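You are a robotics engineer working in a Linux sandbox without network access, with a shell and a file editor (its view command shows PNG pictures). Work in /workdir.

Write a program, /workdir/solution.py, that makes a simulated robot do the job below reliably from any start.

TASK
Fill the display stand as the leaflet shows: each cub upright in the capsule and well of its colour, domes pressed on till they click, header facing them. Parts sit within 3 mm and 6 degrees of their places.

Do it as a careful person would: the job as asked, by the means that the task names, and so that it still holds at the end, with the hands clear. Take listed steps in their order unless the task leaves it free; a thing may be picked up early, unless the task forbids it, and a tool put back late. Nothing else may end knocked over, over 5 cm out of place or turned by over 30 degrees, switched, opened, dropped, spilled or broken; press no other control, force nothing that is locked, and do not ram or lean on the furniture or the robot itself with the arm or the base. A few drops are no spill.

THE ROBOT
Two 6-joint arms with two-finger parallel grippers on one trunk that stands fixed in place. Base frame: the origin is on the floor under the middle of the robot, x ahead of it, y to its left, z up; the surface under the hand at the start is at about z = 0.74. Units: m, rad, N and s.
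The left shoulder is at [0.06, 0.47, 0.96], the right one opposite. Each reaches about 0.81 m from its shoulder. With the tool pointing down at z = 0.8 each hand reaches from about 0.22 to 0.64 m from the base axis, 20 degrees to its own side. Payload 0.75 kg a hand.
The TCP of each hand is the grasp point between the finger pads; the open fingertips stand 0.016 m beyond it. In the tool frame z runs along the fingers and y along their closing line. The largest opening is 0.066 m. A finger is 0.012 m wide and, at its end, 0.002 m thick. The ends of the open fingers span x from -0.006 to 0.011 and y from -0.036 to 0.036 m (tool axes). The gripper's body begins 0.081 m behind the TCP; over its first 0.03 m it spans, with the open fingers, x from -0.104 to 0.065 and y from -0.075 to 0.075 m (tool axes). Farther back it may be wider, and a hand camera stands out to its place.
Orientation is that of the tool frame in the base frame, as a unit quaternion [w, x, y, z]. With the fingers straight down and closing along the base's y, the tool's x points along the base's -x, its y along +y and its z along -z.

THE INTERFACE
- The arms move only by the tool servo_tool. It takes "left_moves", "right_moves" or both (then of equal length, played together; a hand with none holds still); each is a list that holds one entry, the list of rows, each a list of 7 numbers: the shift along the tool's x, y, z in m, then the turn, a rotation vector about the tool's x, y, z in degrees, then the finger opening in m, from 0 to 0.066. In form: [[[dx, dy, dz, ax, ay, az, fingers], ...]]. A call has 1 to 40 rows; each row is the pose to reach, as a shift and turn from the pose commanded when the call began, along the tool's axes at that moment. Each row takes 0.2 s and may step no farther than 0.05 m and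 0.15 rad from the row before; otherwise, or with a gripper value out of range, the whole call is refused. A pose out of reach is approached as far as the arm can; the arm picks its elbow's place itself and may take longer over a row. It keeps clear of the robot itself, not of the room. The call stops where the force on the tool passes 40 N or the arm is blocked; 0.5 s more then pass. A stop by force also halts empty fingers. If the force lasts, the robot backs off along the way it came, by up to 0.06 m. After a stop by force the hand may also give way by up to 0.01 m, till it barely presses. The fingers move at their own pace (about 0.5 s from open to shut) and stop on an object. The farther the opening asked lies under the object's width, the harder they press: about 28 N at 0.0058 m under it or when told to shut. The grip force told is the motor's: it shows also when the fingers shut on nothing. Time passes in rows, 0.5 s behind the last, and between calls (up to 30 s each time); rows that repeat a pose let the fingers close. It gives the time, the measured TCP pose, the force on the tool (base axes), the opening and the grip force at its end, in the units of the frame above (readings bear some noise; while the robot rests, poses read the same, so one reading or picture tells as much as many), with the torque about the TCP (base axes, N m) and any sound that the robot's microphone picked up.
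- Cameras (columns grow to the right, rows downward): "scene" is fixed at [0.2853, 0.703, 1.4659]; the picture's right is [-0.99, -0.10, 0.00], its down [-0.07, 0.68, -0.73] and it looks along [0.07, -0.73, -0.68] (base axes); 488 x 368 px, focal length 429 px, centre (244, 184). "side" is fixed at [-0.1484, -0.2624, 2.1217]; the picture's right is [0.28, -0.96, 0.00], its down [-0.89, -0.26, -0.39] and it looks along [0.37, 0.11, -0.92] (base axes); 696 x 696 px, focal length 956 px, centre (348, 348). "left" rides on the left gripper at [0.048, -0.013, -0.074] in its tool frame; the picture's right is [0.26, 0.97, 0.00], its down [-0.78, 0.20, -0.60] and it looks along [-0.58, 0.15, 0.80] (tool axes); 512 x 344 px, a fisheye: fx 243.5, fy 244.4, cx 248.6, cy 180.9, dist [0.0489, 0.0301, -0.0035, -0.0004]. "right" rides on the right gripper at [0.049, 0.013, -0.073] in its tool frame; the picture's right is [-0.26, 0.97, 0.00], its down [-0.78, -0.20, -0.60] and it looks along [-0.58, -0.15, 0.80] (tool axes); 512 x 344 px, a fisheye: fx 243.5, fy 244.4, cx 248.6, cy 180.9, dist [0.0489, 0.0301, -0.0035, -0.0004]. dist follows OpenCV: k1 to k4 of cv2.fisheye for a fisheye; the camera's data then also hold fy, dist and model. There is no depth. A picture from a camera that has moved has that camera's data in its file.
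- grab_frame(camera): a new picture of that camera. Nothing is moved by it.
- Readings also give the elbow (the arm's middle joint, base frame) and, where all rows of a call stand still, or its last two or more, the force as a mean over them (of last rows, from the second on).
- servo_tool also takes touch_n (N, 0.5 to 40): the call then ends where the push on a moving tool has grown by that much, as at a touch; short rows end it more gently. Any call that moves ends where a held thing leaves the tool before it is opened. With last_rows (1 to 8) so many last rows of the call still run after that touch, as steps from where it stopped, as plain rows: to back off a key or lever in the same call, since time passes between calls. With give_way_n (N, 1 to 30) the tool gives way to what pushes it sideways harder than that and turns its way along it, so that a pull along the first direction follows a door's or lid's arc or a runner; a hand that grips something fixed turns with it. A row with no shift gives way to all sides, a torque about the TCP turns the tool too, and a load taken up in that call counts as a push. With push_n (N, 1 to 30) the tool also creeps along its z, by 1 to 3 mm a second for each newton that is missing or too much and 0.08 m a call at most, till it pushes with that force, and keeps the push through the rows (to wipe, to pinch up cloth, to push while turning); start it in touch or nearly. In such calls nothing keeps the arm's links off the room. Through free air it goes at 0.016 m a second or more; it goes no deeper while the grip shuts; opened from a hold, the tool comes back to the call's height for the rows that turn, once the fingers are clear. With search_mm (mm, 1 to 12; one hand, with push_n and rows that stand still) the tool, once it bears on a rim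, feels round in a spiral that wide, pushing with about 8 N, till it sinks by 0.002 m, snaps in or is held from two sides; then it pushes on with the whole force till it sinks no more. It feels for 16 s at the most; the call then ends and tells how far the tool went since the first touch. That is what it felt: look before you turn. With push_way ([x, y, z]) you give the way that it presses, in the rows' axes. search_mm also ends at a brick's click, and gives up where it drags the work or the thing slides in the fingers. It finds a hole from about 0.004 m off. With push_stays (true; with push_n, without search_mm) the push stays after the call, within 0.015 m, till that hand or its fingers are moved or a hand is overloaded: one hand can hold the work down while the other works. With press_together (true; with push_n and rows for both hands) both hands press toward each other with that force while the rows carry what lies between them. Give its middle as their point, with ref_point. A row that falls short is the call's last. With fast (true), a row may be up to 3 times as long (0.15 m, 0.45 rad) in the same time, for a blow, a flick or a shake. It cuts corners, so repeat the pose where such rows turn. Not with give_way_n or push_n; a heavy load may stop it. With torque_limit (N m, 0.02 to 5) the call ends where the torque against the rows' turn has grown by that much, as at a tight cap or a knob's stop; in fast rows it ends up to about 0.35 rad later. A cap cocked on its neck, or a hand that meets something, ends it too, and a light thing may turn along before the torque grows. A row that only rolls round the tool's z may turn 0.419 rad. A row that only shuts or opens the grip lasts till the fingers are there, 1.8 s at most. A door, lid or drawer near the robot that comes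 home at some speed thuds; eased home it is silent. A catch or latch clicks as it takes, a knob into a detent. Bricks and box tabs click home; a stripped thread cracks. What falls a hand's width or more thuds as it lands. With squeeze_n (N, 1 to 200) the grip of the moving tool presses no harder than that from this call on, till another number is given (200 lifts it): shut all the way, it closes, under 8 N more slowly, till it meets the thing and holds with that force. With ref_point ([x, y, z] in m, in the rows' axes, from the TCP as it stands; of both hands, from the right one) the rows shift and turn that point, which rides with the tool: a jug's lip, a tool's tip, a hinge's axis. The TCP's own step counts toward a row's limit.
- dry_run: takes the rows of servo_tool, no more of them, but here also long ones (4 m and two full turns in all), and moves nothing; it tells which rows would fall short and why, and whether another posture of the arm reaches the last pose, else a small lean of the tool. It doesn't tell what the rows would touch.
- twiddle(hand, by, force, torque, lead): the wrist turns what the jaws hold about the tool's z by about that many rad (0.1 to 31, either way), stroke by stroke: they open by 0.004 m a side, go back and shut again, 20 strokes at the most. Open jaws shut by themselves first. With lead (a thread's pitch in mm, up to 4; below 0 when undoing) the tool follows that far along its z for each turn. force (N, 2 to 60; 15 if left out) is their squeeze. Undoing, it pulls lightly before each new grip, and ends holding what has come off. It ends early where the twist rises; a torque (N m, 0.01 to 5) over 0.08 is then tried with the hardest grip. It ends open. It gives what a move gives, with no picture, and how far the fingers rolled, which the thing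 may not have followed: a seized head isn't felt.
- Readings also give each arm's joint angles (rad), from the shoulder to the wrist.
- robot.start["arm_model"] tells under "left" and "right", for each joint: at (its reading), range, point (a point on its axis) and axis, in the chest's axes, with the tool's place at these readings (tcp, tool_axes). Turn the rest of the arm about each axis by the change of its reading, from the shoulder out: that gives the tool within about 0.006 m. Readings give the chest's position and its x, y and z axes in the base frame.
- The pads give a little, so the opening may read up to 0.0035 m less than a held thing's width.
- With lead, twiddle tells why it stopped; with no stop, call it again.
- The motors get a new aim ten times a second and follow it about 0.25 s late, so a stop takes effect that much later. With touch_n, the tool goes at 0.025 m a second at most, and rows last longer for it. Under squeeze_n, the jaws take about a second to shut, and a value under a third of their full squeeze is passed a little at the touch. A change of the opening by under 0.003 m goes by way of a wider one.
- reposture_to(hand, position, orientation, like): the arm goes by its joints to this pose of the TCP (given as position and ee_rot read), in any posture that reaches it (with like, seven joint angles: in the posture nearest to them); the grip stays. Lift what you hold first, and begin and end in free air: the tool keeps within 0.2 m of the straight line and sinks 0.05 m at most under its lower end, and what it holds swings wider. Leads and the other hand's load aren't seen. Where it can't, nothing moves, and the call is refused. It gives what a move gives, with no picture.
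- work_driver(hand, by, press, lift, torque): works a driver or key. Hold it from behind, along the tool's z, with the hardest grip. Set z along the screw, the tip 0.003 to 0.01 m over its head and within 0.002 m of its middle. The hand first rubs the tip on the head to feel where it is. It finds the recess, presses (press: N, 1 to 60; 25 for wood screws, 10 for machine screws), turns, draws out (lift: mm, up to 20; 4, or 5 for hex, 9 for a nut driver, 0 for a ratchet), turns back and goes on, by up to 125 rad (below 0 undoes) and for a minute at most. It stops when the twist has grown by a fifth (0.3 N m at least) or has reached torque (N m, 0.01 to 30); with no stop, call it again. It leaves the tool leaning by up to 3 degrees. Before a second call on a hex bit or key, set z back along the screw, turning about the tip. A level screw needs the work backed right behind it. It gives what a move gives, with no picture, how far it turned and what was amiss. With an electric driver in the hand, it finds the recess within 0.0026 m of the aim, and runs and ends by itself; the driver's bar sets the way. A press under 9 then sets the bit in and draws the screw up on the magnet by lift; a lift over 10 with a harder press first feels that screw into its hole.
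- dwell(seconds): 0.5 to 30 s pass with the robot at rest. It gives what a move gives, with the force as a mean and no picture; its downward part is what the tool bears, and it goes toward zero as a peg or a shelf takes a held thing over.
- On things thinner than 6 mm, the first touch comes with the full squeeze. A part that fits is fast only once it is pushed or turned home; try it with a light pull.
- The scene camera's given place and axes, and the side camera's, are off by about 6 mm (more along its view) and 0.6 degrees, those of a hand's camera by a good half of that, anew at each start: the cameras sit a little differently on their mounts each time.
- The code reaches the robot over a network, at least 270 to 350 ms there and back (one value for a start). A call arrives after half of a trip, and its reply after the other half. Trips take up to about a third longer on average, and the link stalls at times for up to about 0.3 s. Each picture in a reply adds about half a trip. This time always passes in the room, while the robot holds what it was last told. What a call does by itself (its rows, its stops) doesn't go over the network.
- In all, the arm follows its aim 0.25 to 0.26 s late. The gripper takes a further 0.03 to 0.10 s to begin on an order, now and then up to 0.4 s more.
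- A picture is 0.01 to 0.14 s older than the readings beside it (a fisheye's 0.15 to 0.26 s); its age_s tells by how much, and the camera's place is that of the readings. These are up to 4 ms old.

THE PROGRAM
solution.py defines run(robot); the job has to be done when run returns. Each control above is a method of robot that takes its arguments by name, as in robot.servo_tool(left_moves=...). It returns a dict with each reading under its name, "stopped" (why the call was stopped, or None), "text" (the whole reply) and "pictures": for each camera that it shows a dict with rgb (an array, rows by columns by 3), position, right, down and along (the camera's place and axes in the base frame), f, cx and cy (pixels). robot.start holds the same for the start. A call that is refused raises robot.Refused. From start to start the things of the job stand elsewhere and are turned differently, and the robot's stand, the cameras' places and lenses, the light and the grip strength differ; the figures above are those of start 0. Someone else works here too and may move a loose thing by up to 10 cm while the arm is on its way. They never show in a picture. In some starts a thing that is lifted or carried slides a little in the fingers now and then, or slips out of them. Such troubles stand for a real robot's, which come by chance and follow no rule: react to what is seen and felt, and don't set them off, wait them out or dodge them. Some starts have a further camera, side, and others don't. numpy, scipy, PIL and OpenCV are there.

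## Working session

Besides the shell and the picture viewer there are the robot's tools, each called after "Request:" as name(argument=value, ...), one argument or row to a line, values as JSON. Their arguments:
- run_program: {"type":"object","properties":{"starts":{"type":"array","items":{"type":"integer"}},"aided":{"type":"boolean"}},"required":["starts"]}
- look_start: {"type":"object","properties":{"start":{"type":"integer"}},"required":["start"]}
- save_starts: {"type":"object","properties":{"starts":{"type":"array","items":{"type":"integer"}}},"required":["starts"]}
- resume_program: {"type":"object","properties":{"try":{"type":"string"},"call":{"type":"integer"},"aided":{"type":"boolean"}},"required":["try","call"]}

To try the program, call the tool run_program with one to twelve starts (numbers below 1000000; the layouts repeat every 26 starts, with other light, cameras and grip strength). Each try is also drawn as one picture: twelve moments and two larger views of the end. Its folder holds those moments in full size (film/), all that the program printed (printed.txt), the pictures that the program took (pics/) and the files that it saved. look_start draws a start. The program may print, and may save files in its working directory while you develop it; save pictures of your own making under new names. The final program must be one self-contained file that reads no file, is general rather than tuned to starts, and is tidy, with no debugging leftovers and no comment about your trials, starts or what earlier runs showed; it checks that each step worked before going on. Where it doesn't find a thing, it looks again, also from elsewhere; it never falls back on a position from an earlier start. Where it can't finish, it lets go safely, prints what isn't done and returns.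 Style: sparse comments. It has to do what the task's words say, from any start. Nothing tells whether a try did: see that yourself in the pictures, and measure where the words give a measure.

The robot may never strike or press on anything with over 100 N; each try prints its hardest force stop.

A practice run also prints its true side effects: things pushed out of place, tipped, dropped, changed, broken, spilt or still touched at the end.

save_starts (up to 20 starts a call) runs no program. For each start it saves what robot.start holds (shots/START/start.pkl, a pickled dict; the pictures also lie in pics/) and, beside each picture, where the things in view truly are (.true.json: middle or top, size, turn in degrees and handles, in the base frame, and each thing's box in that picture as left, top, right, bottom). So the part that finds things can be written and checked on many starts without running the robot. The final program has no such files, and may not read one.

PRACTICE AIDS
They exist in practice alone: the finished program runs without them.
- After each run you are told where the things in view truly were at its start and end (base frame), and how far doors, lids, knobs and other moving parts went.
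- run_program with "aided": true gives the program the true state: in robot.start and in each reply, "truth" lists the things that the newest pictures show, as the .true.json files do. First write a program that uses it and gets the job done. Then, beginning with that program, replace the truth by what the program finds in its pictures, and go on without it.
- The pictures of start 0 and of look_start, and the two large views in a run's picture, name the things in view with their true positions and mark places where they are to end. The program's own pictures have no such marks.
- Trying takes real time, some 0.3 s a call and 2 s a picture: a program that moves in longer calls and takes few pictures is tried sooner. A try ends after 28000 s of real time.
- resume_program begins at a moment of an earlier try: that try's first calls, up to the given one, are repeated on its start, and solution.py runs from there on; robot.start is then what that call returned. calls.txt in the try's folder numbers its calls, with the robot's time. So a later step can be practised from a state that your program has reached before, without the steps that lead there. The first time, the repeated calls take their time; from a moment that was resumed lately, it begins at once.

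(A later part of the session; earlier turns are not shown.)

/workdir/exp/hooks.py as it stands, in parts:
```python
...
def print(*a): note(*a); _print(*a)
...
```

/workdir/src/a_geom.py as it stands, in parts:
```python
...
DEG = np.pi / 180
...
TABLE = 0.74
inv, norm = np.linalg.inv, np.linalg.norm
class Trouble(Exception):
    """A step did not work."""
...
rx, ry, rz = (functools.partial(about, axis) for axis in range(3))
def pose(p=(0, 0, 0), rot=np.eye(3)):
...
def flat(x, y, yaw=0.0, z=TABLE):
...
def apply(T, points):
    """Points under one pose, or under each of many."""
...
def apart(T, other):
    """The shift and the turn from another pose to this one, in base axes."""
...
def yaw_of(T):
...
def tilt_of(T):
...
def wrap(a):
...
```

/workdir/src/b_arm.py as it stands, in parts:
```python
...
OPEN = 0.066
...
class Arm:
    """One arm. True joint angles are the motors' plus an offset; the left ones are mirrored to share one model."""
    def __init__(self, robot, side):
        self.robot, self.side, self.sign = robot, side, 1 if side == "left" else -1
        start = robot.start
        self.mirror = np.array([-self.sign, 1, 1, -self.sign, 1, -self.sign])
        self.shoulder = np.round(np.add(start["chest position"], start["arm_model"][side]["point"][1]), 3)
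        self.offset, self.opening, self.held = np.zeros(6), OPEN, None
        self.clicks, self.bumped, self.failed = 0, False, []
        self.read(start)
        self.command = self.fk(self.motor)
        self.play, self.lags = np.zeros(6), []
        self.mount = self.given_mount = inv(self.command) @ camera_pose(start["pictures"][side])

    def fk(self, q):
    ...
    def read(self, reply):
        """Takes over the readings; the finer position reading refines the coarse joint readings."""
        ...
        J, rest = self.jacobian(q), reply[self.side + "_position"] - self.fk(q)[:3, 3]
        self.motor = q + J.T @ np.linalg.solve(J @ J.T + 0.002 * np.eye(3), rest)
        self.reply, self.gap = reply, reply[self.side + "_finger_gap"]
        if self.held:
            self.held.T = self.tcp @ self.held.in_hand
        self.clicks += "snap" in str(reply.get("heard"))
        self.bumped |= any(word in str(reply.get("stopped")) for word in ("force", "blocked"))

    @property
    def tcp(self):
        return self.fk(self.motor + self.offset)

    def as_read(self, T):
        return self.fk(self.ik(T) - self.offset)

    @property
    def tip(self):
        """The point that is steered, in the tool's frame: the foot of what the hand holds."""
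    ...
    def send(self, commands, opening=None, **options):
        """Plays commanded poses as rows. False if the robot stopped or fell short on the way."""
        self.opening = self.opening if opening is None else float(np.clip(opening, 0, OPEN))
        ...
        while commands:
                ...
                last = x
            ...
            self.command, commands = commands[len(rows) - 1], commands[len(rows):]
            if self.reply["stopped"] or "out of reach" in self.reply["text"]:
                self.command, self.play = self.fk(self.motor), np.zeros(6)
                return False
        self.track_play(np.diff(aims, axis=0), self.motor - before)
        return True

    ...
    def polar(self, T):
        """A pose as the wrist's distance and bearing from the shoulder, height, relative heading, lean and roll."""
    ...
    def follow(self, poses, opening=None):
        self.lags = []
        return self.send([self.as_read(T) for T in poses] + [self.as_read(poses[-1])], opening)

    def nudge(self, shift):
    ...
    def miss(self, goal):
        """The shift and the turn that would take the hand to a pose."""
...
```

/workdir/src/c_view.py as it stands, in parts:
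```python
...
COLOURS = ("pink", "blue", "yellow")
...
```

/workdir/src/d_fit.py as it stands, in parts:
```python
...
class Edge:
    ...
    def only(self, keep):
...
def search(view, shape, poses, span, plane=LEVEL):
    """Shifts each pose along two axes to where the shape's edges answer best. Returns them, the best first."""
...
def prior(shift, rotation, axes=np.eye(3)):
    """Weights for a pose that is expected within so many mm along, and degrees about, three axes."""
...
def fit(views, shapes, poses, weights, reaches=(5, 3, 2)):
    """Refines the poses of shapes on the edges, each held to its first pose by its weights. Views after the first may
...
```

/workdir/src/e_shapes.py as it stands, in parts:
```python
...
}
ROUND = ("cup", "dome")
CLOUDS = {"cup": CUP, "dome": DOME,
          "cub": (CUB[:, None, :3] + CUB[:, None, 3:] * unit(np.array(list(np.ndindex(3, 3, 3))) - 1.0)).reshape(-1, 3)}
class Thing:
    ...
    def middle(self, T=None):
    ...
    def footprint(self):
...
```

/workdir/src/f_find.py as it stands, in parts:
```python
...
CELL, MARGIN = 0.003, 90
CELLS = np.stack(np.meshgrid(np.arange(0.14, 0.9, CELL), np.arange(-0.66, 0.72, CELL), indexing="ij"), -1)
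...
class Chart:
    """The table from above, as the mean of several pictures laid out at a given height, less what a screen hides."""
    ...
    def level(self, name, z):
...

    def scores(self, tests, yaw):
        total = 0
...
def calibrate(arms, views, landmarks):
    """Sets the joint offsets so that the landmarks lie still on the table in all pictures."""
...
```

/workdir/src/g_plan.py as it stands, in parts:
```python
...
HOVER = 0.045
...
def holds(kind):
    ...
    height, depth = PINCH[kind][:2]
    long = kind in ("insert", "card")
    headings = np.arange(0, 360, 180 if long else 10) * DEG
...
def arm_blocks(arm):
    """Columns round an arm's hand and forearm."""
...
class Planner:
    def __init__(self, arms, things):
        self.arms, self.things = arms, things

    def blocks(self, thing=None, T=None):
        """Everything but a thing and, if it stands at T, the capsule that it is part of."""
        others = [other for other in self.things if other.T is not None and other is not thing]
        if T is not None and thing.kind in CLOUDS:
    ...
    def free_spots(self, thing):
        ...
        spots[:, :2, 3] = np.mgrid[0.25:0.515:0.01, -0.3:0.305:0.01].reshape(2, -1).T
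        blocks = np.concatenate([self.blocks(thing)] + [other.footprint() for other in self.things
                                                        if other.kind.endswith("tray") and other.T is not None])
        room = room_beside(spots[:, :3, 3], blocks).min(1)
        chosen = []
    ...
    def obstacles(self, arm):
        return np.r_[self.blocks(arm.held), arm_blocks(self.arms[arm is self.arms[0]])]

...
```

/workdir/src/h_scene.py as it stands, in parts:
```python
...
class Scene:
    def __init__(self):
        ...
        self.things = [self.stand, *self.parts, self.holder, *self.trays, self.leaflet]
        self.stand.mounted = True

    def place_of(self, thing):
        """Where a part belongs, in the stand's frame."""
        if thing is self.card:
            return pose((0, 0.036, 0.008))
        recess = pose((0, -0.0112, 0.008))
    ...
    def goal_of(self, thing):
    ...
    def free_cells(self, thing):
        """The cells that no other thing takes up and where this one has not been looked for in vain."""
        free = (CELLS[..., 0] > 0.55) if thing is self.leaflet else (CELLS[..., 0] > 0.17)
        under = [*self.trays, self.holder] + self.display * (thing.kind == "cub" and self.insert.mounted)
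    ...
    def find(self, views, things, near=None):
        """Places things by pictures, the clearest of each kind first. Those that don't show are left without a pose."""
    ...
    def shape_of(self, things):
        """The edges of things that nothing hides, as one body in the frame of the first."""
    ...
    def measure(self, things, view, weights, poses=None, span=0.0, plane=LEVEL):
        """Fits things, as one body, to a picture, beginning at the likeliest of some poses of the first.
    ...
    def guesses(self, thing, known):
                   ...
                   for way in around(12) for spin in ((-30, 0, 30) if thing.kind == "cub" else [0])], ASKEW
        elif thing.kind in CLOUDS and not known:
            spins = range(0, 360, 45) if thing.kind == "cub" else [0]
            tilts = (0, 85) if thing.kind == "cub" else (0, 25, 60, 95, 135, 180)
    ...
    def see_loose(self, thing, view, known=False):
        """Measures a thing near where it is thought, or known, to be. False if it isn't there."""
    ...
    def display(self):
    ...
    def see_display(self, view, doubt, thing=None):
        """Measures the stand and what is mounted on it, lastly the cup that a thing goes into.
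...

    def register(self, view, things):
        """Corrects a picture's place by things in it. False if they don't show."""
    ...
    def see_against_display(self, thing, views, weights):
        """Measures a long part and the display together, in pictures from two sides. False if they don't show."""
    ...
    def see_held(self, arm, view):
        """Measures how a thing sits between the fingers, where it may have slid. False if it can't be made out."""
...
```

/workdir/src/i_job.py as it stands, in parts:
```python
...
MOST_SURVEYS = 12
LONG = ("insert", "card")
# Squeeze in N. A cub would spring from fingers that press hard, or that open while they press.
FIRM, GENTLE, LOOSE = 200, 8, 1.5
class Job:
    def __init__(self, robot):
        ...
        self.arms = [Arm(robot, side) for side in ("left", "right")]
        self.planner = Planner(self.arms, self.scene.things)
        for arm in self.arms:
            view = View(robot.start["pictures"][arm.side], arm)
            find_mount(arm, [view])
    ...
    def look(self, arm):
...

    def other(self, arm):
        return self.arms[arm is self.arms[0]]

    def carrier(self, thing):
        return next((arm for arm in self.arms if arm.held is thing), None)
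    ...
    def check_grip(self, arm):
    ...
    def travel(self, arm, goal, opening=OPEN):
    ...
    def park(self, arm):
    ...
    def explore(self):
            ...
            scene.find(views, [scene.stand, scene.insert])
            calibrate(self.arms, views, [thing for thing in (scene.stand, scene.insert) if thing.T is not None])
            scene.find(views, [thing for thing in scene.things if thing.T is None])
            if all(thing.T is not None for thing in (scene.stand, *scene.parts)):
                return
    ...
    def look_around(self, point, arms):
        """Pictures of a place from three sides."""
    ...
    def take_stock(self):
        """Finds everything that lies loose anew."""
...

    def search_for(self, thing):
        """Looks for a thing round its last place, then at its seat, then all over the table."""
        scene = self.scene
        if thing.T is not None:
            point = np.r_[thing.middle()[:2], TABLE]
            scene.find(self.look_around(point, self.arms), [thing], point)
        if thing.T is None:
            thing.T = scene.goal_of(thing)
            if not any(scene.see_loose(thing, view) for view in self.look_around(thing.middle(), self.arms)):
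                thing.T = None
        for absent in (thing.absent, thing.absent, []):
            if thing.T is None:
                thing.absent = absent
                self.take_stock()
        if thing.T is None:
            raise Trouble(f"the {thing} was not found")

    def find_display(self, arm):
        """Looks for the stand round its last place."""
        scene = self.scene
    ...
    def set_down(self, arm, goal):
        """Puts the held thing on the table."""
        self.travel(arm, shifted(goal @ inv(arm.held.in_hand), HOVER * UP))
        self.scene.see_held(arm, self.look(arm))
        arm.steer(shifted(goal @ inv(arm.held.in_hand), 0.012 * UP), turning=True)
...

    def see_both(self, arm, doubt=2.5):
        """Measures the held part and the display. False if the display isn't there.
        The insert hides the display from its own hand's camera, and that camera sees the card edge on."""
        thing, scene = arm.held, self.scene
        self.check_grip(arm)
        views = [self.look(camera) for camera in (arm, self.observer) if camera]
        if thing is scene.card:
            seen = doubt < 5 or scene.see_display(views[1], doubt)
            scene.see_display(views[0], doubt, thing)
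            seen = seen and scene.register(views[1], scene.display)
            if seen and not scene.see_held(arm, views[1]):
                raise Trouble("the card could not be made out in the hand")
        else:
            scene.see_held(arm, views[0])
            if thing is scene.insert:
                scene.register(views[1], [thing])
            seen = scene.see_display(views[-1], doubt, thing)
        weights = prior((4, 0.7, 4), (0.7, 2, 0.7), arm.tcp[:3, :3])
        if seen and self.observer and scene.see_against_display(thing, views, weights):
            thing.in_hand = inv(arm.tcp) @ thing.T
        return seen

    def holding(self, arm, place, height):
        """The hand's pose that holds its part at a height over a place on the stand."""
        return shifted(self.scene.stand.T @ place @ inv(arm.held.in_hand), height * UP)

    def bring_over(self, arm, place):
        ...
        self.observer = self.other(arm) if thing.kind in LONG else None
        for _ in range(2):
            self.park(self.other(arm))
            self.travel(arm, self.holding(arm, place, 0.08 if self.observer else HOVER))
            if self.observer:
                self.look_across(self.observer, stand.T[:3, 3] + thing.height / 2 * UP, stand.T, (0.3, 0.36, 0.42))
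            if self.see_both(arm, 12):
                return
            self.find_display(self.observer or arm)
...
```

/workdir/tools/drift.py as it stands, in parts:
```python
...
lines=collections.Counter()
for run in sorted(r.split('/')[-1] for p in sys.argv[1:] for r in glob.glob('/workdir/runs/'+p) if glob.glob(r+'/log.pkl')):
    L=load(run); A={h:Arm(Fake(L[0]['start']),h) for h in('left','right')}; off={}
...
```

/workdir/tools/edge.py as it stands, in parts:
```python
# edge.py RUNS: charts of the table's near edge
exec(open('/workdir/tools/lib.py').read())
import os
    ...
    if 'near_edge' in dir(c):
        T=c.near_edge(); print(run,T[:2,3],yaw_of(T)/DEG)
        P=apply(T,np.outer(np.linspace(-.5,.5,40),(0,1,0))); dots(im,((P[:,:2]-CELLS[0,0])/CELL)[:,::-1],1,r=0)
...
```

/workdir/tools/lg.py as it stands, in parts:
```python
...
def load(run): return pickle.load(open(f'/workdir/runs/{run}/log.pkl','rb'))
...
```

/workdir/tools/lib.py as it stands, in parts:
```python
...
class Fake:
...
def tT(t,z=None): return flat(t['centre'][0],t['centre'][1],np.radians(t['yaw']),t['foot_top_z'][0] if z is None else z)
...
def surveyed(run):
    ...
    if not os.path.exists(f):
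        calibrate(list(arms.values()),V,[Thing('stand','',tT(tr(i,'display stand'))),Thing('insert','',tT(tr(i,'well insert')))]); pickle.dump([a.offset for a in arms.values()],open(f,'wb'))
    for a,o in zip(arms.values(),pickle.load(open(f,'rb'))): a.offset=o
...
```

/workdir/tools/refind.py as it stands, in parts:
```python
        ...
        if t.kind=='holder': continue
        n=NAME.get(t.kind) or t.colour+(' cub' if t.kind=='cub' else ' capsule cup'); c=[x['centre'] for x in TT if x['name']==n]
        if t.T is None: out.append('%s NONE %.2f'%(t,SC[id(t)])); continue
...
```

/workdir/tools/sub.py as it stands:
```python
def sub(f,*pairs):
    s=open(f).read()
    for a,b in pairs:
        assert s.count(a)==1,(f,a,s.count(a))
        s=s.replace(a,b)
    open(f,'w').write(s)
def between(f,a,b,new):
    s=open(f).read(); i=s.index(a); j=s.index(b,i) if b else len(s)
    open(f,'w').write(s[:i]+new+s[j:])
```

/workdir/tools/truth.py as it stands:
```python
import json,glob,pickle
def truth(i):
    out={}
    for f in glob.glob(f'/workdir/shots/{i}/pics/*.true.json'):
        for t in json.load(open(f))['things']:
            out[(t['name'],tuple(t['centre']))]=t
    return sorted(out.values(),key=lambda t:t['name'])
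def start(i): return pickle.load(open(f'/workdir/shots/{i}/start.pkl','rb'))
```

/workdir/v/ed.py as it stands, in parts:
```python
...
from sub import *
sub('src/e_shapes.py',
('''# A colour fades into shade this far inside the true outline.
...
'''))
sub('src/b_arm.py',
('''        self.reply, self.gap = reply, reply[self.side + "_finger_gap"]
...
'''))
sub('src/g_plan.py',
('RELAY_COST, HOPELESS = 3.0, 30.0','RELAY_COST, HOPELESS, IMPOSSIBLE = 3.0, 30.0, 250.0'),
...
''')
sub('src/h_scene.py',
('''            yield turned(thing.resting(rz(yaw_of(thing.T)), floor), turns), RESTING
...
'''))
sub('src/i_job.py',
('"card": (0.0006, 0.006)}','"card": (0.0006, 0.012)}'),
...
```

View /workdir/v/a.png

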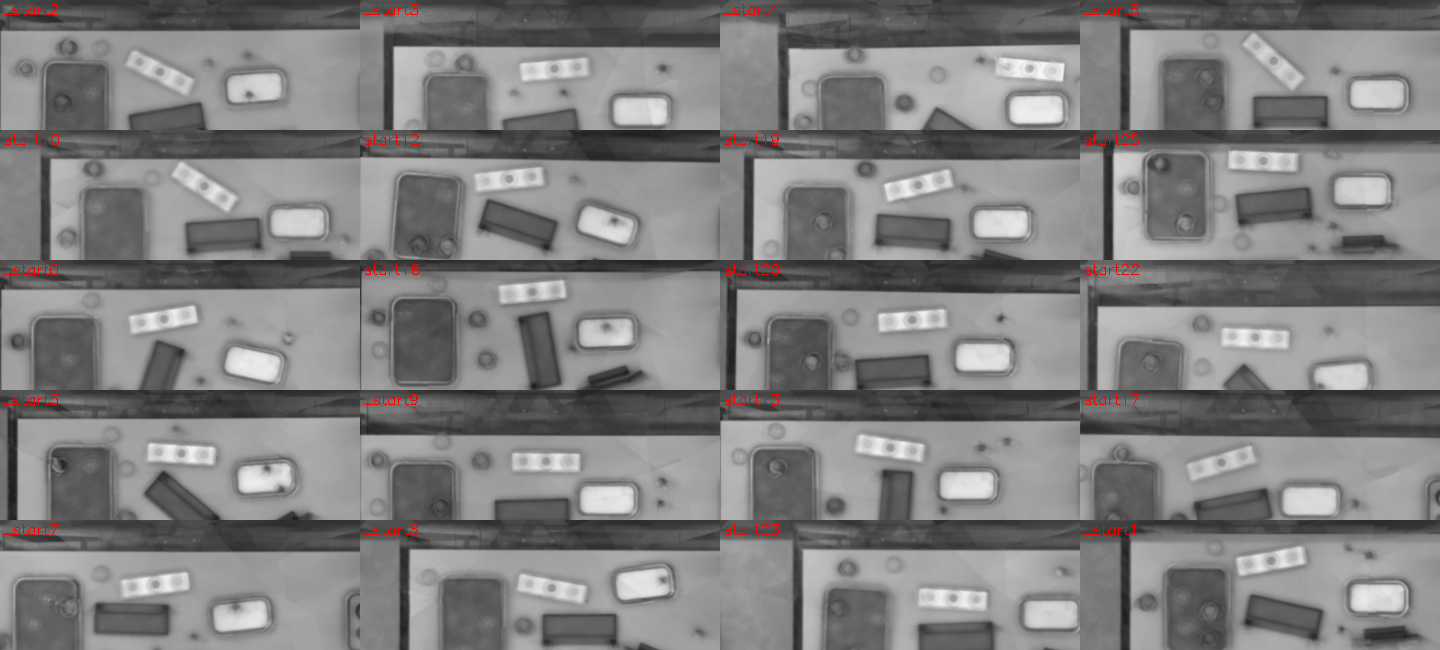

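```bash
cd /workdir; export OMP_NUM_THREADS=1; python3 tools/story.py 032_start2 170 310 "pink cub" 5; python3 tools/calls.py 032_start2 179 196;  python3 tools/calls.py 032_start2 207 232
```

```text
170 l pick 327 83 760 y153 | 326 82 758 y153 t0 cub:0.93
176 l pick 328 83 808 y153 | 326 80 806 y153 t0 cub:0.89
178 l see_both 478 25 813 y-81 | 474 20 811 y-81 t1 cub:0.71 cub:0.75 sta:0.87 cup:0.98
180 l see_both 484 31 791 y-80 | 479 26 789 y-81 t2 cub:0.82 sta:0.92 cup:0.97
182 l see_both 487 28 787 y-80 | 481 23 784 y-80 t1 cub:0.88 sta:0.89 cup:0.90
185 l see_both 488 28 779 y-79 | 483 22 776 y-80 t1 cub:0.86 sta:0.87 cup:0.88
192 l check 488 27 779 y-79 | 485 19 777 y-79 t27 sta:0.85 cup:0.85 cub:0.25
placed pink cub [0.]
the pink cub does not sit right
194 l approach 487 28 779 y-80 | 485 19 777 y-79 t27 cub:0.41 cub:0.40 cub:0.44 cub:0.78
196 l approach 491 23 781 y-80 | 485 19 777 y-79 t27 cub:0.84
198 l pick 490 22 781 y-79 | 485 19 777 y-79 t27 cub:0.83
204 l pick 493 22 833 y-81 | 487 20 831 y-73 t31 cub:0.14 cub:0.67
206 l see_both 483 25 814 y-80 | 477 17 810 y-82 t4 cub:0.64 cub:0.68 sta:0.74 cup:0.53
208 l see_both 479 33 798 y-77 | 473 25 796 y-79 t3 cub:0.76 sta:0.76 cup:0.12
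212 l see_both 481 31 789 y-77 | 475 24 787 y-83 t9 cub:0.70 cub:0.75 sta:0.74 cup:0.06
215 l see_both 481 31 786 y-77 | 474 23 785 y-78 t5 cub:0.71 cub:0.73 sta:0.77 cup:0.58
217 l see_both 481 32 786 y-77 | 476 24 783 y-78 t4 cub:0.72 cub:0.74 sta:0.80 cup:0.74
221 l see_both 480 31 786 y-77 | 475 22 785 y-78 t2 cub:0.73 cub:0.75 sta:0.76 cup:0.67
224 l see_both 481 33 787 y-78 | 477 24 786 y-78 t0 cub:0.70 cub:0.72 sta:0.75 cup:0.68
228 l see_both 479 32 785 y-78 | 475 23 784 y-78 t2 cub:0.68 cub:0.68 sta:0.76 cup:0.61
231 l see_both 482 29 782 y-76 | 477 20 781 y-78 t2 cub:0.73 cub:0.74 sta:0.78 cup:0.70
234 l see_both 482 29 786 y-77 | 478 20 784 y-78 t2 cub:0.66 cub:0.68 sta:0.82 cup:0.76
238 l see_both 481 30 786 y-78 | 477 21 785 y-78 t1 cub:0.73 cub:0.70 sta:0.81 cup:0.62
240 l see_both 481 32 787 y-77 | 477 22 786 y-78 t0 cub:0.68 cub:0.67 sta:0.80 cup:0.64
243 l see_both 486 29 782 y-77 | 482 19 782 y-78 t1 cub:0.75 sta:0.82 cup:0.72
246 l see_both 483 30 784 y-78 | 480 20 783 y-78 t0 cub:0.73 cub:0.72 sta:0.81 cup:0.65
249 l see_both 485 26 781 y-78 | 481 17 781 y-79 t1 cub:0.73 cub:0.75 sta:0.79 cup:0.67
252 l see_both 484 27 786 y-78 | 480 18 784 y-79 t1 cub:0.67 cub:0.68 sta:0.82 cup:0.70
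256 l see_both 484 29 785 y-78 | 479 21 784 y-79 t4 cub:0.75 sta:0.84 cup:0.68
260 l see_both 485 28 786 y-78 | 480 19 785 y-79 t3 cub:0.73 cub:0.73 sta:0.83 cup:0.66
263 l see_both 486 26 782 y-77 | 481 17 781 y-79 t2 cub:0.72 cub:0.71 sta:0.79 cup:0.65
the pink cub would not go into its seat
268 l set_down 273 -67 805 y-139 | 266 -70 802 y-140 t3 cub:0.72 cub:0.73
277 l approach 270 -74 761 y-140 | 262 -75 758 y-141 t0 cub:0.94
279 l pick 268 -75 762 y-141 | 262 -75 758 y-141 t0 cub:0.94
285 l pick 270 -75 812 y-141 | 263 -75 808 y-142 t0 cub:0.86
287 l see_both 481 26 810 y-78 | 476 21 807 y-79 t2 cub:0.78 sta:0.89 cup:0.98
289 l see_both 484 24 797 y-78 | 479 19 794 y-78 t1 cub:0.79 sta:0.91 cup:0.98
293 l see_both 486 24 788 y-78 | 482 19 786 y-78 t1 cub:0.89 sta:0.87 cup:0.89
296 l see_both 487 23 780 y-78 | 482 18 778 y-78 t1 cub:0.84 sta:0.86 cup:0.83
303 l check 487 22 781 y-78 | 482 18 776 y-78 t0 sta:0.88 cup:0.91 cub:0.92
placed pink cub [0.6 0.5 0.5 0. ]
307 l approach 486 23 779 y-78 | 482 18 776 y-78 t0 cub:0.94
179 l glide    0.0   0.0   0.0 |   0.0   0.0   0.0 | cmd   0.9   3.6  -5.5 | gap 20.5 F 0 -1 3  
181 l glide    2.0  -2.8  -4.9 |  -1.1  -1.2   0.4 | cmd   1.1   3.9  -4.7 | gap 20.5 F -1 0 4  
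183 l nudge    2.6  -3.2 -13.6 |  -1.4  -1.2   0.6 | cmd   0.5   4.2  -6.9 | gap 20.5 F -1 1 6  
184 l unload   3.2  -3.7 -13.4 |  -1.6  -1.4   0.7 | cmd   1.7  -0.7   7.3 | gap 20.5 F 10 -8 -1  
186 l grip     2.1  -3.2 -13.5 |  -1.4  -1.1   0.6 | cmd   2.8  -1.2   7.4 | gap 20.7 F -1 2 -2  
187 l grip     2.9  -3.2 -12.5 |  -1.5  -1.3   0.8 | cmd   2.0  -1.1   6.4 | gap 25.3 F -2 2 -1  
188 l steer    3.4  -4.5  -2.4 |  -1.0  -0.5   0.5 | cmd   4.8  -2.5  15.7 | gap 25.3 F 4 -3 -6  
189 l grip     4.5  -5.2  -0.3 |  -1.2  -0.8   0.6 | cmd   3.7  -1.8  13.6 | gap 39.3 F 10 -9 -6  
190 l steer    4.3  -4.8  15.0 |  -1.0  -0.6   0.8 | cmd   3.8  -3.4  17.4 | gap 39.3 F 2 -0 -5  
191 l steer    5.0  -5.1  36.9 |  -1.2  -0.9   0.8 | cmd   2.9  -3.3  16.4 | gap 39.3 F 7 -5 -4  
193 l follow  -0.9  -3.6  21.7 |  -8.1  -1.2   0.3 | cmd   3.9   0.4  11.3 | gap 39.3 F 12 -12 -4  
195 l follow   8.1  -8.9  36.4 |  -0.8   0.4   0.1 | cmd  -0.2  -1.6  -1.0 | gap 39.3 F -12 12 1  
207 l glide    0.0   0.0   0.0 |   0.0   0.0   0.0 | cmd   5.3   1.5  -2.2 | gap 22.0 F -5 3 5  
209 l glide    4.0  -2.7 -10.8 |  -0.2   0.4   1.3 | cmd   3.2   2.3  -3.3 | gap 22.0 F -4 4 6  
210 l glide    3.4  -3.9 -10.0 |  -0.2   0.2   0.9 | cmd   2.8   3.8  -4.7 | gap 21.7 F -2 0 5  
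211 l glide    2.2  -1.8 -10.6 |  -0.2   0.7   0.7 | cmd   3.6   2.3  -4.7 | gap 21.0 F -4 4 5  
213 l glide    0.8  -1.9 -14.5 |   0.1  -3.8   4.8 | cmd   3.5   1.0  -1.3 | gap 20.9 F -5 4 8  
214 l glide    1.0  -3.5 -12.2 |   0.0  -4.2   5.2 | cmd   3.5   2.2  -2.9 | gap 20.9 F -3 3 6  
216 l glide    1.9  -2.4 -13.7 |   0.0  -4.9   5.2 | cmd   3.5   1.9  -2.0 | gap 20.9 F -6 5 5  
218 l glide    0.8  -3.2 -12.8 |  -1.5  -5.8   5.5 | cmd   4.1   1.6  -1.3 | gap 20.9 F -4 4 7  
219 l glide    1.8  -2.0 -12.2 |  -1.7  -5.8   5.5 | cmd   3.4   0.6  -1.9 | gap 20.9 F -4 6 7  
220 l glide    1.4  -4.0 -12.7 |  -1.7  -6.1   5.5 | cmd   3.8   2.2  -1.2 | gap 20.9 F -4 5 7  
222 l glide    3.0  -2.7 -12.5 |  -2.8  -7.7   5.5 | cmd   3.1   1.7  -1.1 | gap 20.9 F -5 5 6  
223 l glide    2.6  -2.2 -11.4 |  -2.9  -7.7   5.3 | cmd   3.1   1.3  -2.2 | gap 20.9 F -4 4 7  
225 l glide    1.2  -1.2 -11.6 |  -1.7  -5.9   6.1 | cmd   3.0   0.4  -1.9 | gap 20.9 F -4 4 7  
226 l glide   -0.0  -1.8 -11.8 |  -1.8  -5.8   5.8 | cmd   3.9   0.4  -2.0 | gap 20.9 F -5 4 6  
227 l glide    0.6  -2.8 -13.1 |  -1.9  -5.8   5.7 | cmd   3.6   0.9  -1.0 | gap 20.9 F -5 5 6  
229 l nudge    3.2  -6.0 -17.0 |  -2.7  -6.2   5.8 | cmd   1.0   4.1  -8.8 | gap 20.9 F -5 7 12  
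230 l unload   3.6  -6.2 -16.8 |  -2.6  -6.2   5.7 | cmd   1.1  -0.8   4.7 | gap 20.9 F -1 1 -0  
232 l steer    3.4  -5.7 -13.7 |  -2.2  -6.0   5.8 | cmd   0.3  -1.5  11.2 | gap 20.9 F 5 -5 -9  
```

```bash
cd /workdir; export OMP_NUM_THREADS=1; cat > tools/cubs.py <<'E'
# cubs.py RUNS: each cub at its last look before letting go and after: believed and true offset from the cup, in the cub's frame
exec(open('/workdir/tools/lib.py').read())
for run in sorted(r.split('/')[-1] for p in sys.argv[1:] for r in glob.glob('/workdir/runs/'+p) if glob.glob(r+'/log.pkl')):
    L=load(run); P=[e for e in L if e['k']=='pic']; F={}
    for g in L:
        if g['k']=='fit': F.setdefault(g['n'],{})[g['i']]=g['T']
    for e,e2 in zip(P,P[1:]):
        if e['held'] in(5,6,7) and e['tag']=='see_both' and e2['tag']=='check':
            c=COLOURS[e['held']-5]; s=''
            for x in(e,e2):
                T={t['name']:t for t in x['truth']}; R=rz(T['display stand']['yaw']*DEG)
                d=R.T@np.subtract(T[c+' cub']['centre'],T[c+' capsule cup']['centre'])*1000
                s+=' | true %4.1f %4.1f %4.1f t%-2d y%2.0f'%(*d,T[c+' cub']['tilt'],wrap((T[c+' cub']['yaw']-T['display stand']['yaw'])*DEG)/DEG)
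            f=F[e['n']]; b=R.T@(f[e['held']][:3,3]-f[e['held']-3][:3,3])*1000; A=Arm(Fake(L[0]['start']),e['h']); H=A.fk(e['q']+e['off'])
            print(run[-7:],e['n'],c[0],e['h'][0],'bel %4.1f %4.1f %4.1f t%.0f'%(*b,tilt_of(f[e['held']])/DEG)+s,'lean %.0f head %.0f'%(A.polar(H)[4]/DEG,(np.arctan2(-H[0,1],H[1,1])/DEG-T['display stand']['yaw']+180)%360-180))
E
python3 tools/cubs.py '032_*' '027_*' '026_*' '025_*'
```

```text
start10 198 p l bel  1.8 -0.1  4.7 t3 | true -0.1 -1.0 11.0 t4  y-1 | true -0.1 -1.0 11.0 t0  y-5 lean 5 head -1
start10 228 b l bel  0.0  1.0  6.2 t2 | true -0.1 -1.0 11.0 t3  y 0 | true  1.0 -0.1 11.0 t0  y-4 lean -27 head -179
start10 277 y l bel  0.0  1.3  5.4 t1 | true  0.0  0.0 11.0 t1  y 1 | true -0.1 -1.0 11.0 t0  y 4 lean -22 head -178
start19 307 p l bel  0.6  0.6  3.7 t0 | true  1.0  0.1 10.0 t0  y 0 | true -1.0 -0.1 11.0 t0  y 1 lean -24 head -179
start19 344 b l bel  0.5  1.5  4.4 t1 | true  1.0  0.1 11.0 t0  y 2 | true  0.0  0.0 11.0 t0  y 1 lean -31 head -89
start19 377 y l bel  0.8  0.7  4.8 t1 | true  1.0  0.1 11.0 t2  y 0 | true  0.1 -1.0 11.0 t0  y 2 lean -31 head -89
_start2 185 p l bel  1.2 -0.1  3.3 t1 | true  1.0 -0.2 11.0 t1  y 0 | true  5.3  1.1 12.0 t27 y 1 lean -23 head -179
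_start2 296 p l bel  1.1  0.7  4.9 t1 | true  1.0 -0.2 13.0 t1  y 1 | true  1.0 -0.2 11.0 t0  y 1 lean -22 head -179
_start2 327 b l bel  0.5 -0.6  6.0 t1 | true  0.8 -1.2 11.0 t2  y 0 | true  1.0 -0.2 11.0 t0  y 0 lean -37 head -180
_start2 378 y r bel -0.5  1.0  4.1 t0 | true  0.0  0.0 10.0 t1  y 1 | true -1.2 -0.8 11.0 t0  y 0 lean -24 head 0
_start3 230 p l bel  0.3  0.6  3.5 t1 | true -0.1 -1.0 11.0 t1  y 0 | true -0.1 -1.0 11.0 t0  y 1 lean -24 head -180
_start3 259 b l bel  0.3  0.9  6.1 t1 | true  1.0 -0.1 10.0 t3  y 0 | true -0.1 -1.0 11.0 t0  y 2 lean -38 head 178
_start3 291 y r bel -0.4 -0.0  5.3 t1 | true -0.1 -1.0 11.0 t3  y 1 | true  0.0  0.0 11.0 t0  y 0 lean -30 head 5
_start4 197 p l bel -0.5  3.6  2.9 t5 | true -0.8 -0.5 11.0 t1  y 0 | true -0.8 -0.5 11.0 t0  y-2 lean 13 head 91
_start4 235 b l bel -0.3  1.5  6.1 t1 | true -1.4  0.3 10.0 t0  y 1 | true -0.8 -0.5 11.0 t0  y 0 lean -18 head -178
_start4 263 y l bel  0.2  0.8  5.4 t0 | true -0.8 -0.5 10.0 t1  y 1 | true  0.0  0.0 11.0 t0  y 2 lean -23 head -178
_start6 238 p l bel -0.3  0.5  3.7 t1 | true  0.0  0.0 10.0 t2  y 1 | true -1.0 -1.0 11.0 t0  y-1 lean -23 head 1
_start6 273 b l bel  1.0  0.2  4.9 t1 | true -0.0 -1.0 10.0 t0  y-1 | true -1.0 -1.0 11.0 t0  y-4 lean -24 head 179
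_start6 306 y l bel  1.6  0.1  6.8 t1 | true  1.0 -1.0 11.0 t1  y 0 | true -0.0 -1.0 11.0 t0  y-1 lean -22 head -179
```

```bash
cd /workdir; export OMP_NUM_THREADS=1; rm -rf src_ctx8; cp -r src src_ctx8; python3 - <<'E'
import sys; sys.path.insert(0,'tools')
from sub import *
f='src/i_job.py'
between(f,'    def see_both(','    def holding(','''    def see_both(self, arm, doubt=2.5):
        """Measures the held part and the display. False if the display isn't there.
        The insert hides most of the display from its own hand's camera, and that camera sees the card edge on."""
        thing, scene = arm.held, self.scene
        self.check_grip(arm)
        own = self.look(arm)
        if thing is not scene.card:
            scene.see_held(arm, own)
        if not self.observer:
            return scene.see_display(own, doubt, thing)
        across = self.look(self.observer)
        if thing is scene.insert:
            scene.register(across, [thing])
        if (thing is scene.insert or doubt > 5) and not scene.see_display(across, doubt):
            return False
        scene.see_display(own, max(doubt, 4), thing)
        if thing is scene.card:
            if not scene.register(across, scene.display):
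                return False
            if not scene.see_held(arm, across):
                raise Trouble("the card could not be made out in the hand")
        if scene.see_against_display(thing, [own, across], prior((4, 0.7, 4), (0.7, 2, 0.7), arm.tcp[:3, :3])):
            thing.in_hand = inv(arm.tcp) @ thing.T
        return True

''')
sub(f,('''        for _ in range(2):
            self.park(self.other(arm))
            self.travel(arm, self.holding(arm, place, 0.08 if self.observer else HOVER))''','''        for found_anew in (False, True):
            self.park(self.other(arm))
            self.travel(arm, self.holding(arm, place, 0.08 if self.observer else HOVER))'''),
('''            if self.see_both(arm, 12):
                return''','''            if self.see_both(arm, 12) and (found_anew or self.scene.ends_fit(self.look(self.observer or arm))):
                return'''),
('''        """Puts the held thing on the table."""
''','''        """Puts the held thing on the table."""
        self.park(self.other(arm))
'''),
('''        self.planner = Planner(self.arms, self.scene.things)
        for arm in self.arms:
''','''        self.planner = Planner(self.arms, self.scene)
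        for arm, other in itertools.permutations(self.arms):
            arm.other = other
'''),
('''    def other(self, arm):
        return self.arms[arm is self.arms[0]]

''',''),
('''            calibrate(self.arms, views, [thing for thing in (scene.stand, scene.insert) if thing.T is not None])
''','''            calibrate(self.arms, views, [thing for thing in (scene.stand, scene.insert) if thing.T is not None])
            scene.edge = Chart(views).near_edge()
'''))
between(f,'    def search_for(','    def find_display(','''    def search_for(self, thing):
        """Looks for a thing round its last place, then at its seat if it was lost there, then all over the table."""
        scene, seat = self.scene, self.scene.goal_of(thing)
        if thing.T is not None:
            point = np.r_[thing.middle()[:2], TABLE]
            views = self.look_around(point, self.arms)
            scene.find(views, [thing], point)
            if thing.T is None and not thing.absent and norm(point[:2] - seat[:2, 3]) < 0.05:
                thing.T = seat
                if not any(scene.see_loose(thing, view) for view in views):
                    thing.T = None
        for absent in (thing.absent, thing.absent, []):
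            if thing.T is None:
                thing.absent = absent
                self.take_stock()
        if thing.T is None:
            raise Trouble(f"the {thing} was not found")

''')
import re
s=open(f).read(); s=re.sub(r'self\.other\((\w+)\)',r'\1.other',s); open(f,'w').write(s)
f='src/h_scene.py'
sub(f,('''        if thing is self.card:
            # Over the card, a camera looks along the stand and can't tell how far that way it lies.''','''        if thing and thing.kind in LONG:
            # Over a long part, a camera looks along the stand and can't tell how far that way it lies.'''),
('''        self.stand.mounted = True
''','''        self.stand.mounted, self.edge = True, 0.17
'''),
('''(CELLS[..., 0] > 0.55) if thing is self.leaflet else (CELLS[..., 0] > 0.17)''','''CELLS[..., 0] > (0.55 if thing is self.leaflet else self.edge - 0.01)'''),
('''        elif thing.kind in CLOUDS and not known:
            spins = range(0, 360, 45) if thing.kind == "cub" else [0]''','''        elif thing.kind in ("cup", "cub") and not known:
            spins = range(0, 360, 45) if thing.kind == "cub" else [0]'''),
('''    def register(self''','''    def ends_fit(self, view):
        """True if the edges that run across the display fit a picture. The others would fit anywhere along it."""
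        shape, weights = self.shape_of(self.display), prior((5, 5, 5), (1, 1, 2))
        T, _ = self.measure(self.display, view, weights, span=0.009)
        return fit([view], [lambda eye: [edge.only(np.abs(edge.along[:, 0]) < 0.7) for edge in shape(eye)]],
                   [T], [10 * weights], [2])[0][1] > 0.5

    def register(self'''))
sub('src/i_job.py',('''LONG = ("insert", "card")
''',''))
sub('src/e_shapes.py',('''ROUND = ("cup", "dome")''','''ROUND, LONG = ("cup", "dome"), ("insert", "card")'''))
sub('src/g_plan.py',('''    long = kind in ("insert", "card")''','''    long = kind in LONG'''),
('''    def __init__(self, arms, things):
        self.arms, self.things = arms, things''','''    def __init__(self, arms, scene):
        self.arms, self.scene = arms, scene'''),
('others = [other for other in self.things if other.T','others = [other for other in self.scene.things if other.T'),
('''        blocks = np.concatenate([self.blocks(thing)] + [other.footprint() for other in self.things
                                                        if other.kind.endswith("tray") and other.T is not None])
''','''        off_table = [(0, 0, 0, self.scene.edge + 0.015, 1, 0, 0, TABLE + 0.016)]
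        blocks = np.concatenate([self.blocks(thing), off_table]
                                + [tray.footprint() for tray in self.scene.trays if tray.T is not None])
'''),
('arm_blocks(self.arms[arm is self.arms[0]])','arm_blocks(arm.other)'))
sub('src/f_find.py',('''    def scores(self''','''    def near_edge(self):
        """How far ahead the table begins."""
        light = self.level("light", 0)[MARGIN:-MARGIN, MARGIN:-MARGIN][CELLS[:, 0, 0] < 0.35]
        rise = ndimage.gaussian_filter1d(np.median(light[:, np.abs(CELLS[0, :, 1]) < 0.3], 1), 2, order=1)
        return CELLS[rise.argmax(), 0, 0]

    def scores(self'''))
sub('src/b_arm.py',('self.offset, self.opening, self.held = np.zeros(6), OPEN, None','self.offset, self.opening, self.held, self.other = np.zeros(6), OPEN, None, None'),
('''        self.read(start)
        self.command = self.fk(self.motor)
        self.play, self.lags = np.zeros(6), []
''','''        self.read(start)
        self.anchor()
'''),
('self.clicks, self.bumped, self.failed = 0, False, []','self.clicks, self.bumped, self.failed, self.lags = 0, False, [], []'),
('''    @property
    def tcp(self):''','''    def anchor(self):
        """At the start and after a stop, the robot's command is the measured pose."""
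        self.command, self.play = self.fk(self.motor), np.zeros(6)

    @property
    def tcp(self):'''),
('''            if self.reply["stopped"] or "out of reach" in self.reply["text"]:
                self.command, self.play = self.fk(self.motor), np.zeros(6)
                return False
''','''            if self.reply["stopped"]:
                self.other.read(self.reply)
                self.other.anchor()
            if self.reply["stopped"] or "out of reach" in self.reply["text"]:
                self.anchor()
                return False
'''),
('''        self.lags = []
        return self.send([self.as_read(T) for T in poses] + [self.as_read(poses[-1])], opening)
''','''        """Follows a path through free air. False if the hand doesn't arrive."""
        self.lags = []
        if not self.send([self.as_read(T) for T in poses] + [self.as_read(poses[-1])], opening):
            return False
        if norm(self.miss(poses[-1])[0]) > 0.03:
            self.anchor()
            return False
        return True
'''))
E
grep -n "other(" src/*.py tools/mock.py exp/e14.py; grep -n "Planner(" tools/*.py exp/*.py | head -20; python3 - <<'E'
exec(open('/workdir/tools/lib.py').read())
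for run in '032_start2 032_start3 032_start4 032_start6 032_start10 032_start19 030_start0 030_start22'.split():
    L=load(run); A={h:Arm(Fake(L[0]['start']),h) for h in('left','right')}; D=[]
    for e in L:
        if e['k']=='send' and e['who'][-1]=='follow' and e['ok']:
            a=A[e['h']]; c=apart(a.fk(e['c']),a.fk(e['q'])); D.append((norm(c[:3])*1000,norm(c[3:])/DEG))
    print(run,np.median(D,0),np.max(D,0))
E
```

```text
exp/h_job_old.py:24:        self.planner, self.stand.mounted = Planner(self.arms, self.things), True
032_start2 [3.909 0.809] [12.968  1.537]
032_start3 [5.028 0.862] [19.292  2.174]
032_start4 [5.006 1.077] [16.128  2.123]
032_start6 [3.947 0.832] [13.658  1.84 ]
032_start10 [3.747 0.84 ] [13.718  2.04 ]
032_start19 [3.859 0.789] [9.154 1.262]
030_start0 [4.21  0.881] [21.841  2.177]
030_start22 [4.019 1.012] [15.13  1.58]
```

```bash
cd /workdir; export OMP_NUM_THREADS=1; python3 - <<'E'
exec(open('/workdir/tools/lib.py').read())
for run in '032_start3 030_start0 032_start4'.split():
    L=load(run); A={h:Arm(Fake(L[0]['start']),h) for h in('left','right')}; D={'left':[],'right':[]}
    for e in L:
        if e['k']=='call': o=e['o']
        if e['k']=='send' and not e['ok']:
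            import re
            m=re.search(r'short by ([\d.]+) m and ([\d.]+)',o['text']); D[e['h']].append('X(%s %s)'%(m.groups() if m else ('stop','')))
        if e['k']=='send' and e['who'][-1]=='follow' and e['ok']:
            a=A[e['h']]; c=apart(a.fk(e['c']),a.fk(e['q'])); D[e['h']].append('%.0f'%(norm(c[:3])*1000))
    for h in D: print(run,h,' '.join(D[h]))
E
```

```text
032_start3 left 4 4 7 7 4 5 6 5 3 3 3 4 8 6 3 2 5 5 7 2 8 2 5 6 19 2
032_start3 right 4 3 5 4 6 2 8 8 3 5 4 5 5 7 5 8 5 5 11 8 7 2 7 18 3 5 6 6 6 4 5 4 6 3
030_start0 left 2 2 5 7 3 3 5 4 3 4 4 5 6 3 6 6 20 4 7 22 3
030_start0 right 3 4 5 4 5 4 9 8 3 5 4 4 3 4 3 4 2
032_start4 left 2 2 5 3 6 3 9 8 3 6 2 4 5 3 9 3 7 12 10 12 5 3 6 6 6 2 7 5 4 2 8 3 X(0.006 0.017) 1 5 8 8 12 7 6 12 8 14 16 7 12 3 12 7 14 13 7 11 4 4
032_start4 right 2 2 7 7 4 4 6 4 2 4 2 3 7 3 4 3 4 2 3 3 5 2
```

```bash
cd /workdir; export OMP_NUM_THREADS=1; python3 - <<'E'
import sys; sys.path.insert(0,'tools')
from sub import *
sub('tools/edge.py',('''T=c.near_edge(); print(run,T[:2,3],yaw_of(T)/DEG)''','''x=c.near_edge(); T=flat(x,0); print(run[-7:],'%.3f'%x,end='; ')'''))
sub('tools/lib.py',('''    for e in L:
        if e['k']!='pic' or''','''    arms['left'].other,arms['right'].other=arms['right'],arms['left']
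    for e in L:
        if e['k']!='pic' or'''))
E
python3 tools/edge.py 032_start{2,3,4,6,10,12,19,25} 030_start{0,16,20,22,5,9} 029_start{13,17} 028_start7 027_start{8,23} 025_start1
cat > tools/reins.py <<'E'
# reins.py RUN [v]: replays see_both with the insert, carrying the state on
exec(open('/workdir/tools/lib.py').read())
np.set_printoptions(precision=1)
import time,os
exec(os.environ.get('X',''))
run=sys.argv[1]; L=load(run); arms,V=views(run); P=[(e,v) for e,v in zip([e for e in L if e['k']=='pic'],V) if e['tag']=='see_both']
job=Job.__new__(Job); job.scene=S=Scene(); errs=[]; prev=None
for (e,v),(e2,v2) in zip(P,P[1:]):
    if e['held']!=1 or e2['n']!=e['n']+1: continue
    for a,b in((e,v),(e2,v2)): b.arm.offset=a['off']; b.arm.motor=a['q']
    arm=v.arm; fresh=[s for s in L if s['k']=='send' and s['n']<e['n']][-1]['who'][-1]=='follow'
    if fresh or prev is None:
        for t,s in zip(S.things,e['state']): t.T,t.mounted=s[2],bool(s[3])
        S.insert.in_hand=inv(arm.tcp)@S.insert.T
    prev=e; arm.held=S.insert; arm.gap=e['g']; S.insert.T=arm.tcp@S.insert.in_hand; job.observer=v2.arm; job.look=lambda a:v if a is arm else v2; t0=time.time()
    ok=job.see_both(arm,12 if fresh else 2.5)
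    if fresh: v2.correction=np.eye(4); print('ends',S.ends_fit(v2),end=' ')
    T={t['name']:t for x in(e,e2) for t in x['truth'] or []}
    d=apply(inv(tT(T['display stand'])@S.place_of(S.insert)),np.array(T['well insert']['centre']))*1000; c=apply(inv(S.goal_of(S.insert)),S.insert.middle())*1000; errs.append(c-d)
    if len(sys.argv)>2 or ok is not True: print(e['n'],'*'*fresh,ok,'true',d.round(1),'err',(c-d).round(1),'%.1fs'%(time.time()-t0))
print(run,len(errs),'median',np.median(errs,0),'rms',np.std(errs,0),'max',np.abs(errs).max(0).round(1))
E
echo; python3 tools/reins.py 032_start12 v; for s in 19 2 3 4 6 10; do python3 tools/reins.py 032_start$s; done;  python3 tools/reins.py 032_start25 | head -3
```

```text
_start2 0.230; _start3 0.281; _start4 0.281; _start6 0.230; start10 0.227; start12 0.227; start19 0.227; start25 0.179; _start0 0.227; start16 0.176; start20 0.233; start22 0.278; _start5 0.224; _start9 0.275; start13 0.233; start17 0.278; _start7 0.233; _start8 0.230; start23 0.227; _start1 0.182; 
ends True 54 * True true [ 3.2  0.7 77. ] err [ 0.8 -1.4  0.6] 0.9s
57  True true [-0.9  0.5 28. ] err [ 1.  -0.4 -0.2] 0.7s
62  True true [-1.9  0.2 19. ] err [ 1.2  0.2 -0.5] 0.7s
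66  True true [-0.6 -0.5  8. ] err [ 0.3  0.4 -0.9] 0.8s
70  True true [-1.1  0.5  8. ] err [ 0.1 -0.5 -0.5] 0.7s
75  True true [ 0.3  3.  19. ] err [-0.3  0.1 -1. ] 0.8s
79  True true [ 0.1 -0.2  8. ] err [-0.  -0.2 -0.8] 0.7s
83  True true [-1.1  0.5  8. ] err [ 0.2 -0.5 -0.5] 0.7s
89  True true [ 0.   3.9 15. ] err [ 0.2 -0.8 -0.9] 0.6s
92  True true [ 0.   3.9 17. ] err [ 0.7 -0.1 -0.5] 0.6s
96  True true [ 0.   3.9 19. ] err [ 0.3 -0.4 -1. ] 0.6s
100  True true [-3.4  5.  12. ] err [ 0.5 -0.9 -0.3] 0.7s
104  True true [-3.4  5.  12. ] err [ 0.5 -0.9 -0.4] 0.6s
108  True true [-1.1  0.5 19. ] err [ 1.  -0.4 -1.1] 0.6s
112  True true [ 0.1 -0.2  8. ] err [ 0.1 -0.8 -0.6] 0.7s
116  True true [-1.1  0.5  8. ] err [ 0.5 -0.3 -1. ] 0.7s
ends True 147 * True true [ 1.7 -1.8 78. ] err [ 0.6 -0.4  0.6] 0.7s
150  True true [-1.1  0.5 28. ] err [ 0.8 -1.   0.4] 0.6s
155  True true [ 0.1 -0.2 14. ] err [ 0.3  0.2 -0.7] 0.7s
159  True true [-0.8 -0.5  8. ] err [ 0.6 -0.3  0.1] 0.7s
032_start12 20 median [ 0.5 -0.4 -0.5] rms [0.4 0.4 0.5] max [1.2 1.4 1.1]
ends True ends True 032_start19 27 median [-0.4 -0.1 -0.6] rms [0.5 0.6 0.6] max [1.3 1.7 1.5]
ends True 032_start2 4 median [ 0.  -0.3 -0.6] rms [0.3 0.4 0.4] max [0.7 1.1 1.1]
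ends True 032_start3 5 median [-0.7 -0.1 -0.7] rms [0.5 0.5 0.6] max [1.4 1.2 1.6]
ends True 032_start4 4 median [-0.1  0.5  0.2] rms [1.3 1.3 1.1] max [2.6 2.4 2.2]
ends True 032_start6 7 median [-0.5 -0.1 -0.3] rms [0.2 0.4 0.3] max [0.8 0.9 0.7]
ends True 032_start10 5 median [ 0.4 -0.5 -0.3] rms [0.2 0.6 0.4] max [0.4 1.7 0.6]
ends False 107  False true [31.9 -1.2 11. ] err [-31.4   3.4  -8.5] 0.2s
152  False true [17.   0.4 10. ] err [-30.8   2.6  -6.2] 0.2s
ends True 032_start25 32 median [-26.6   1.6  -4.2] rms [12.3  1.9  2.9] max [31.4  4.8  8.5]
```

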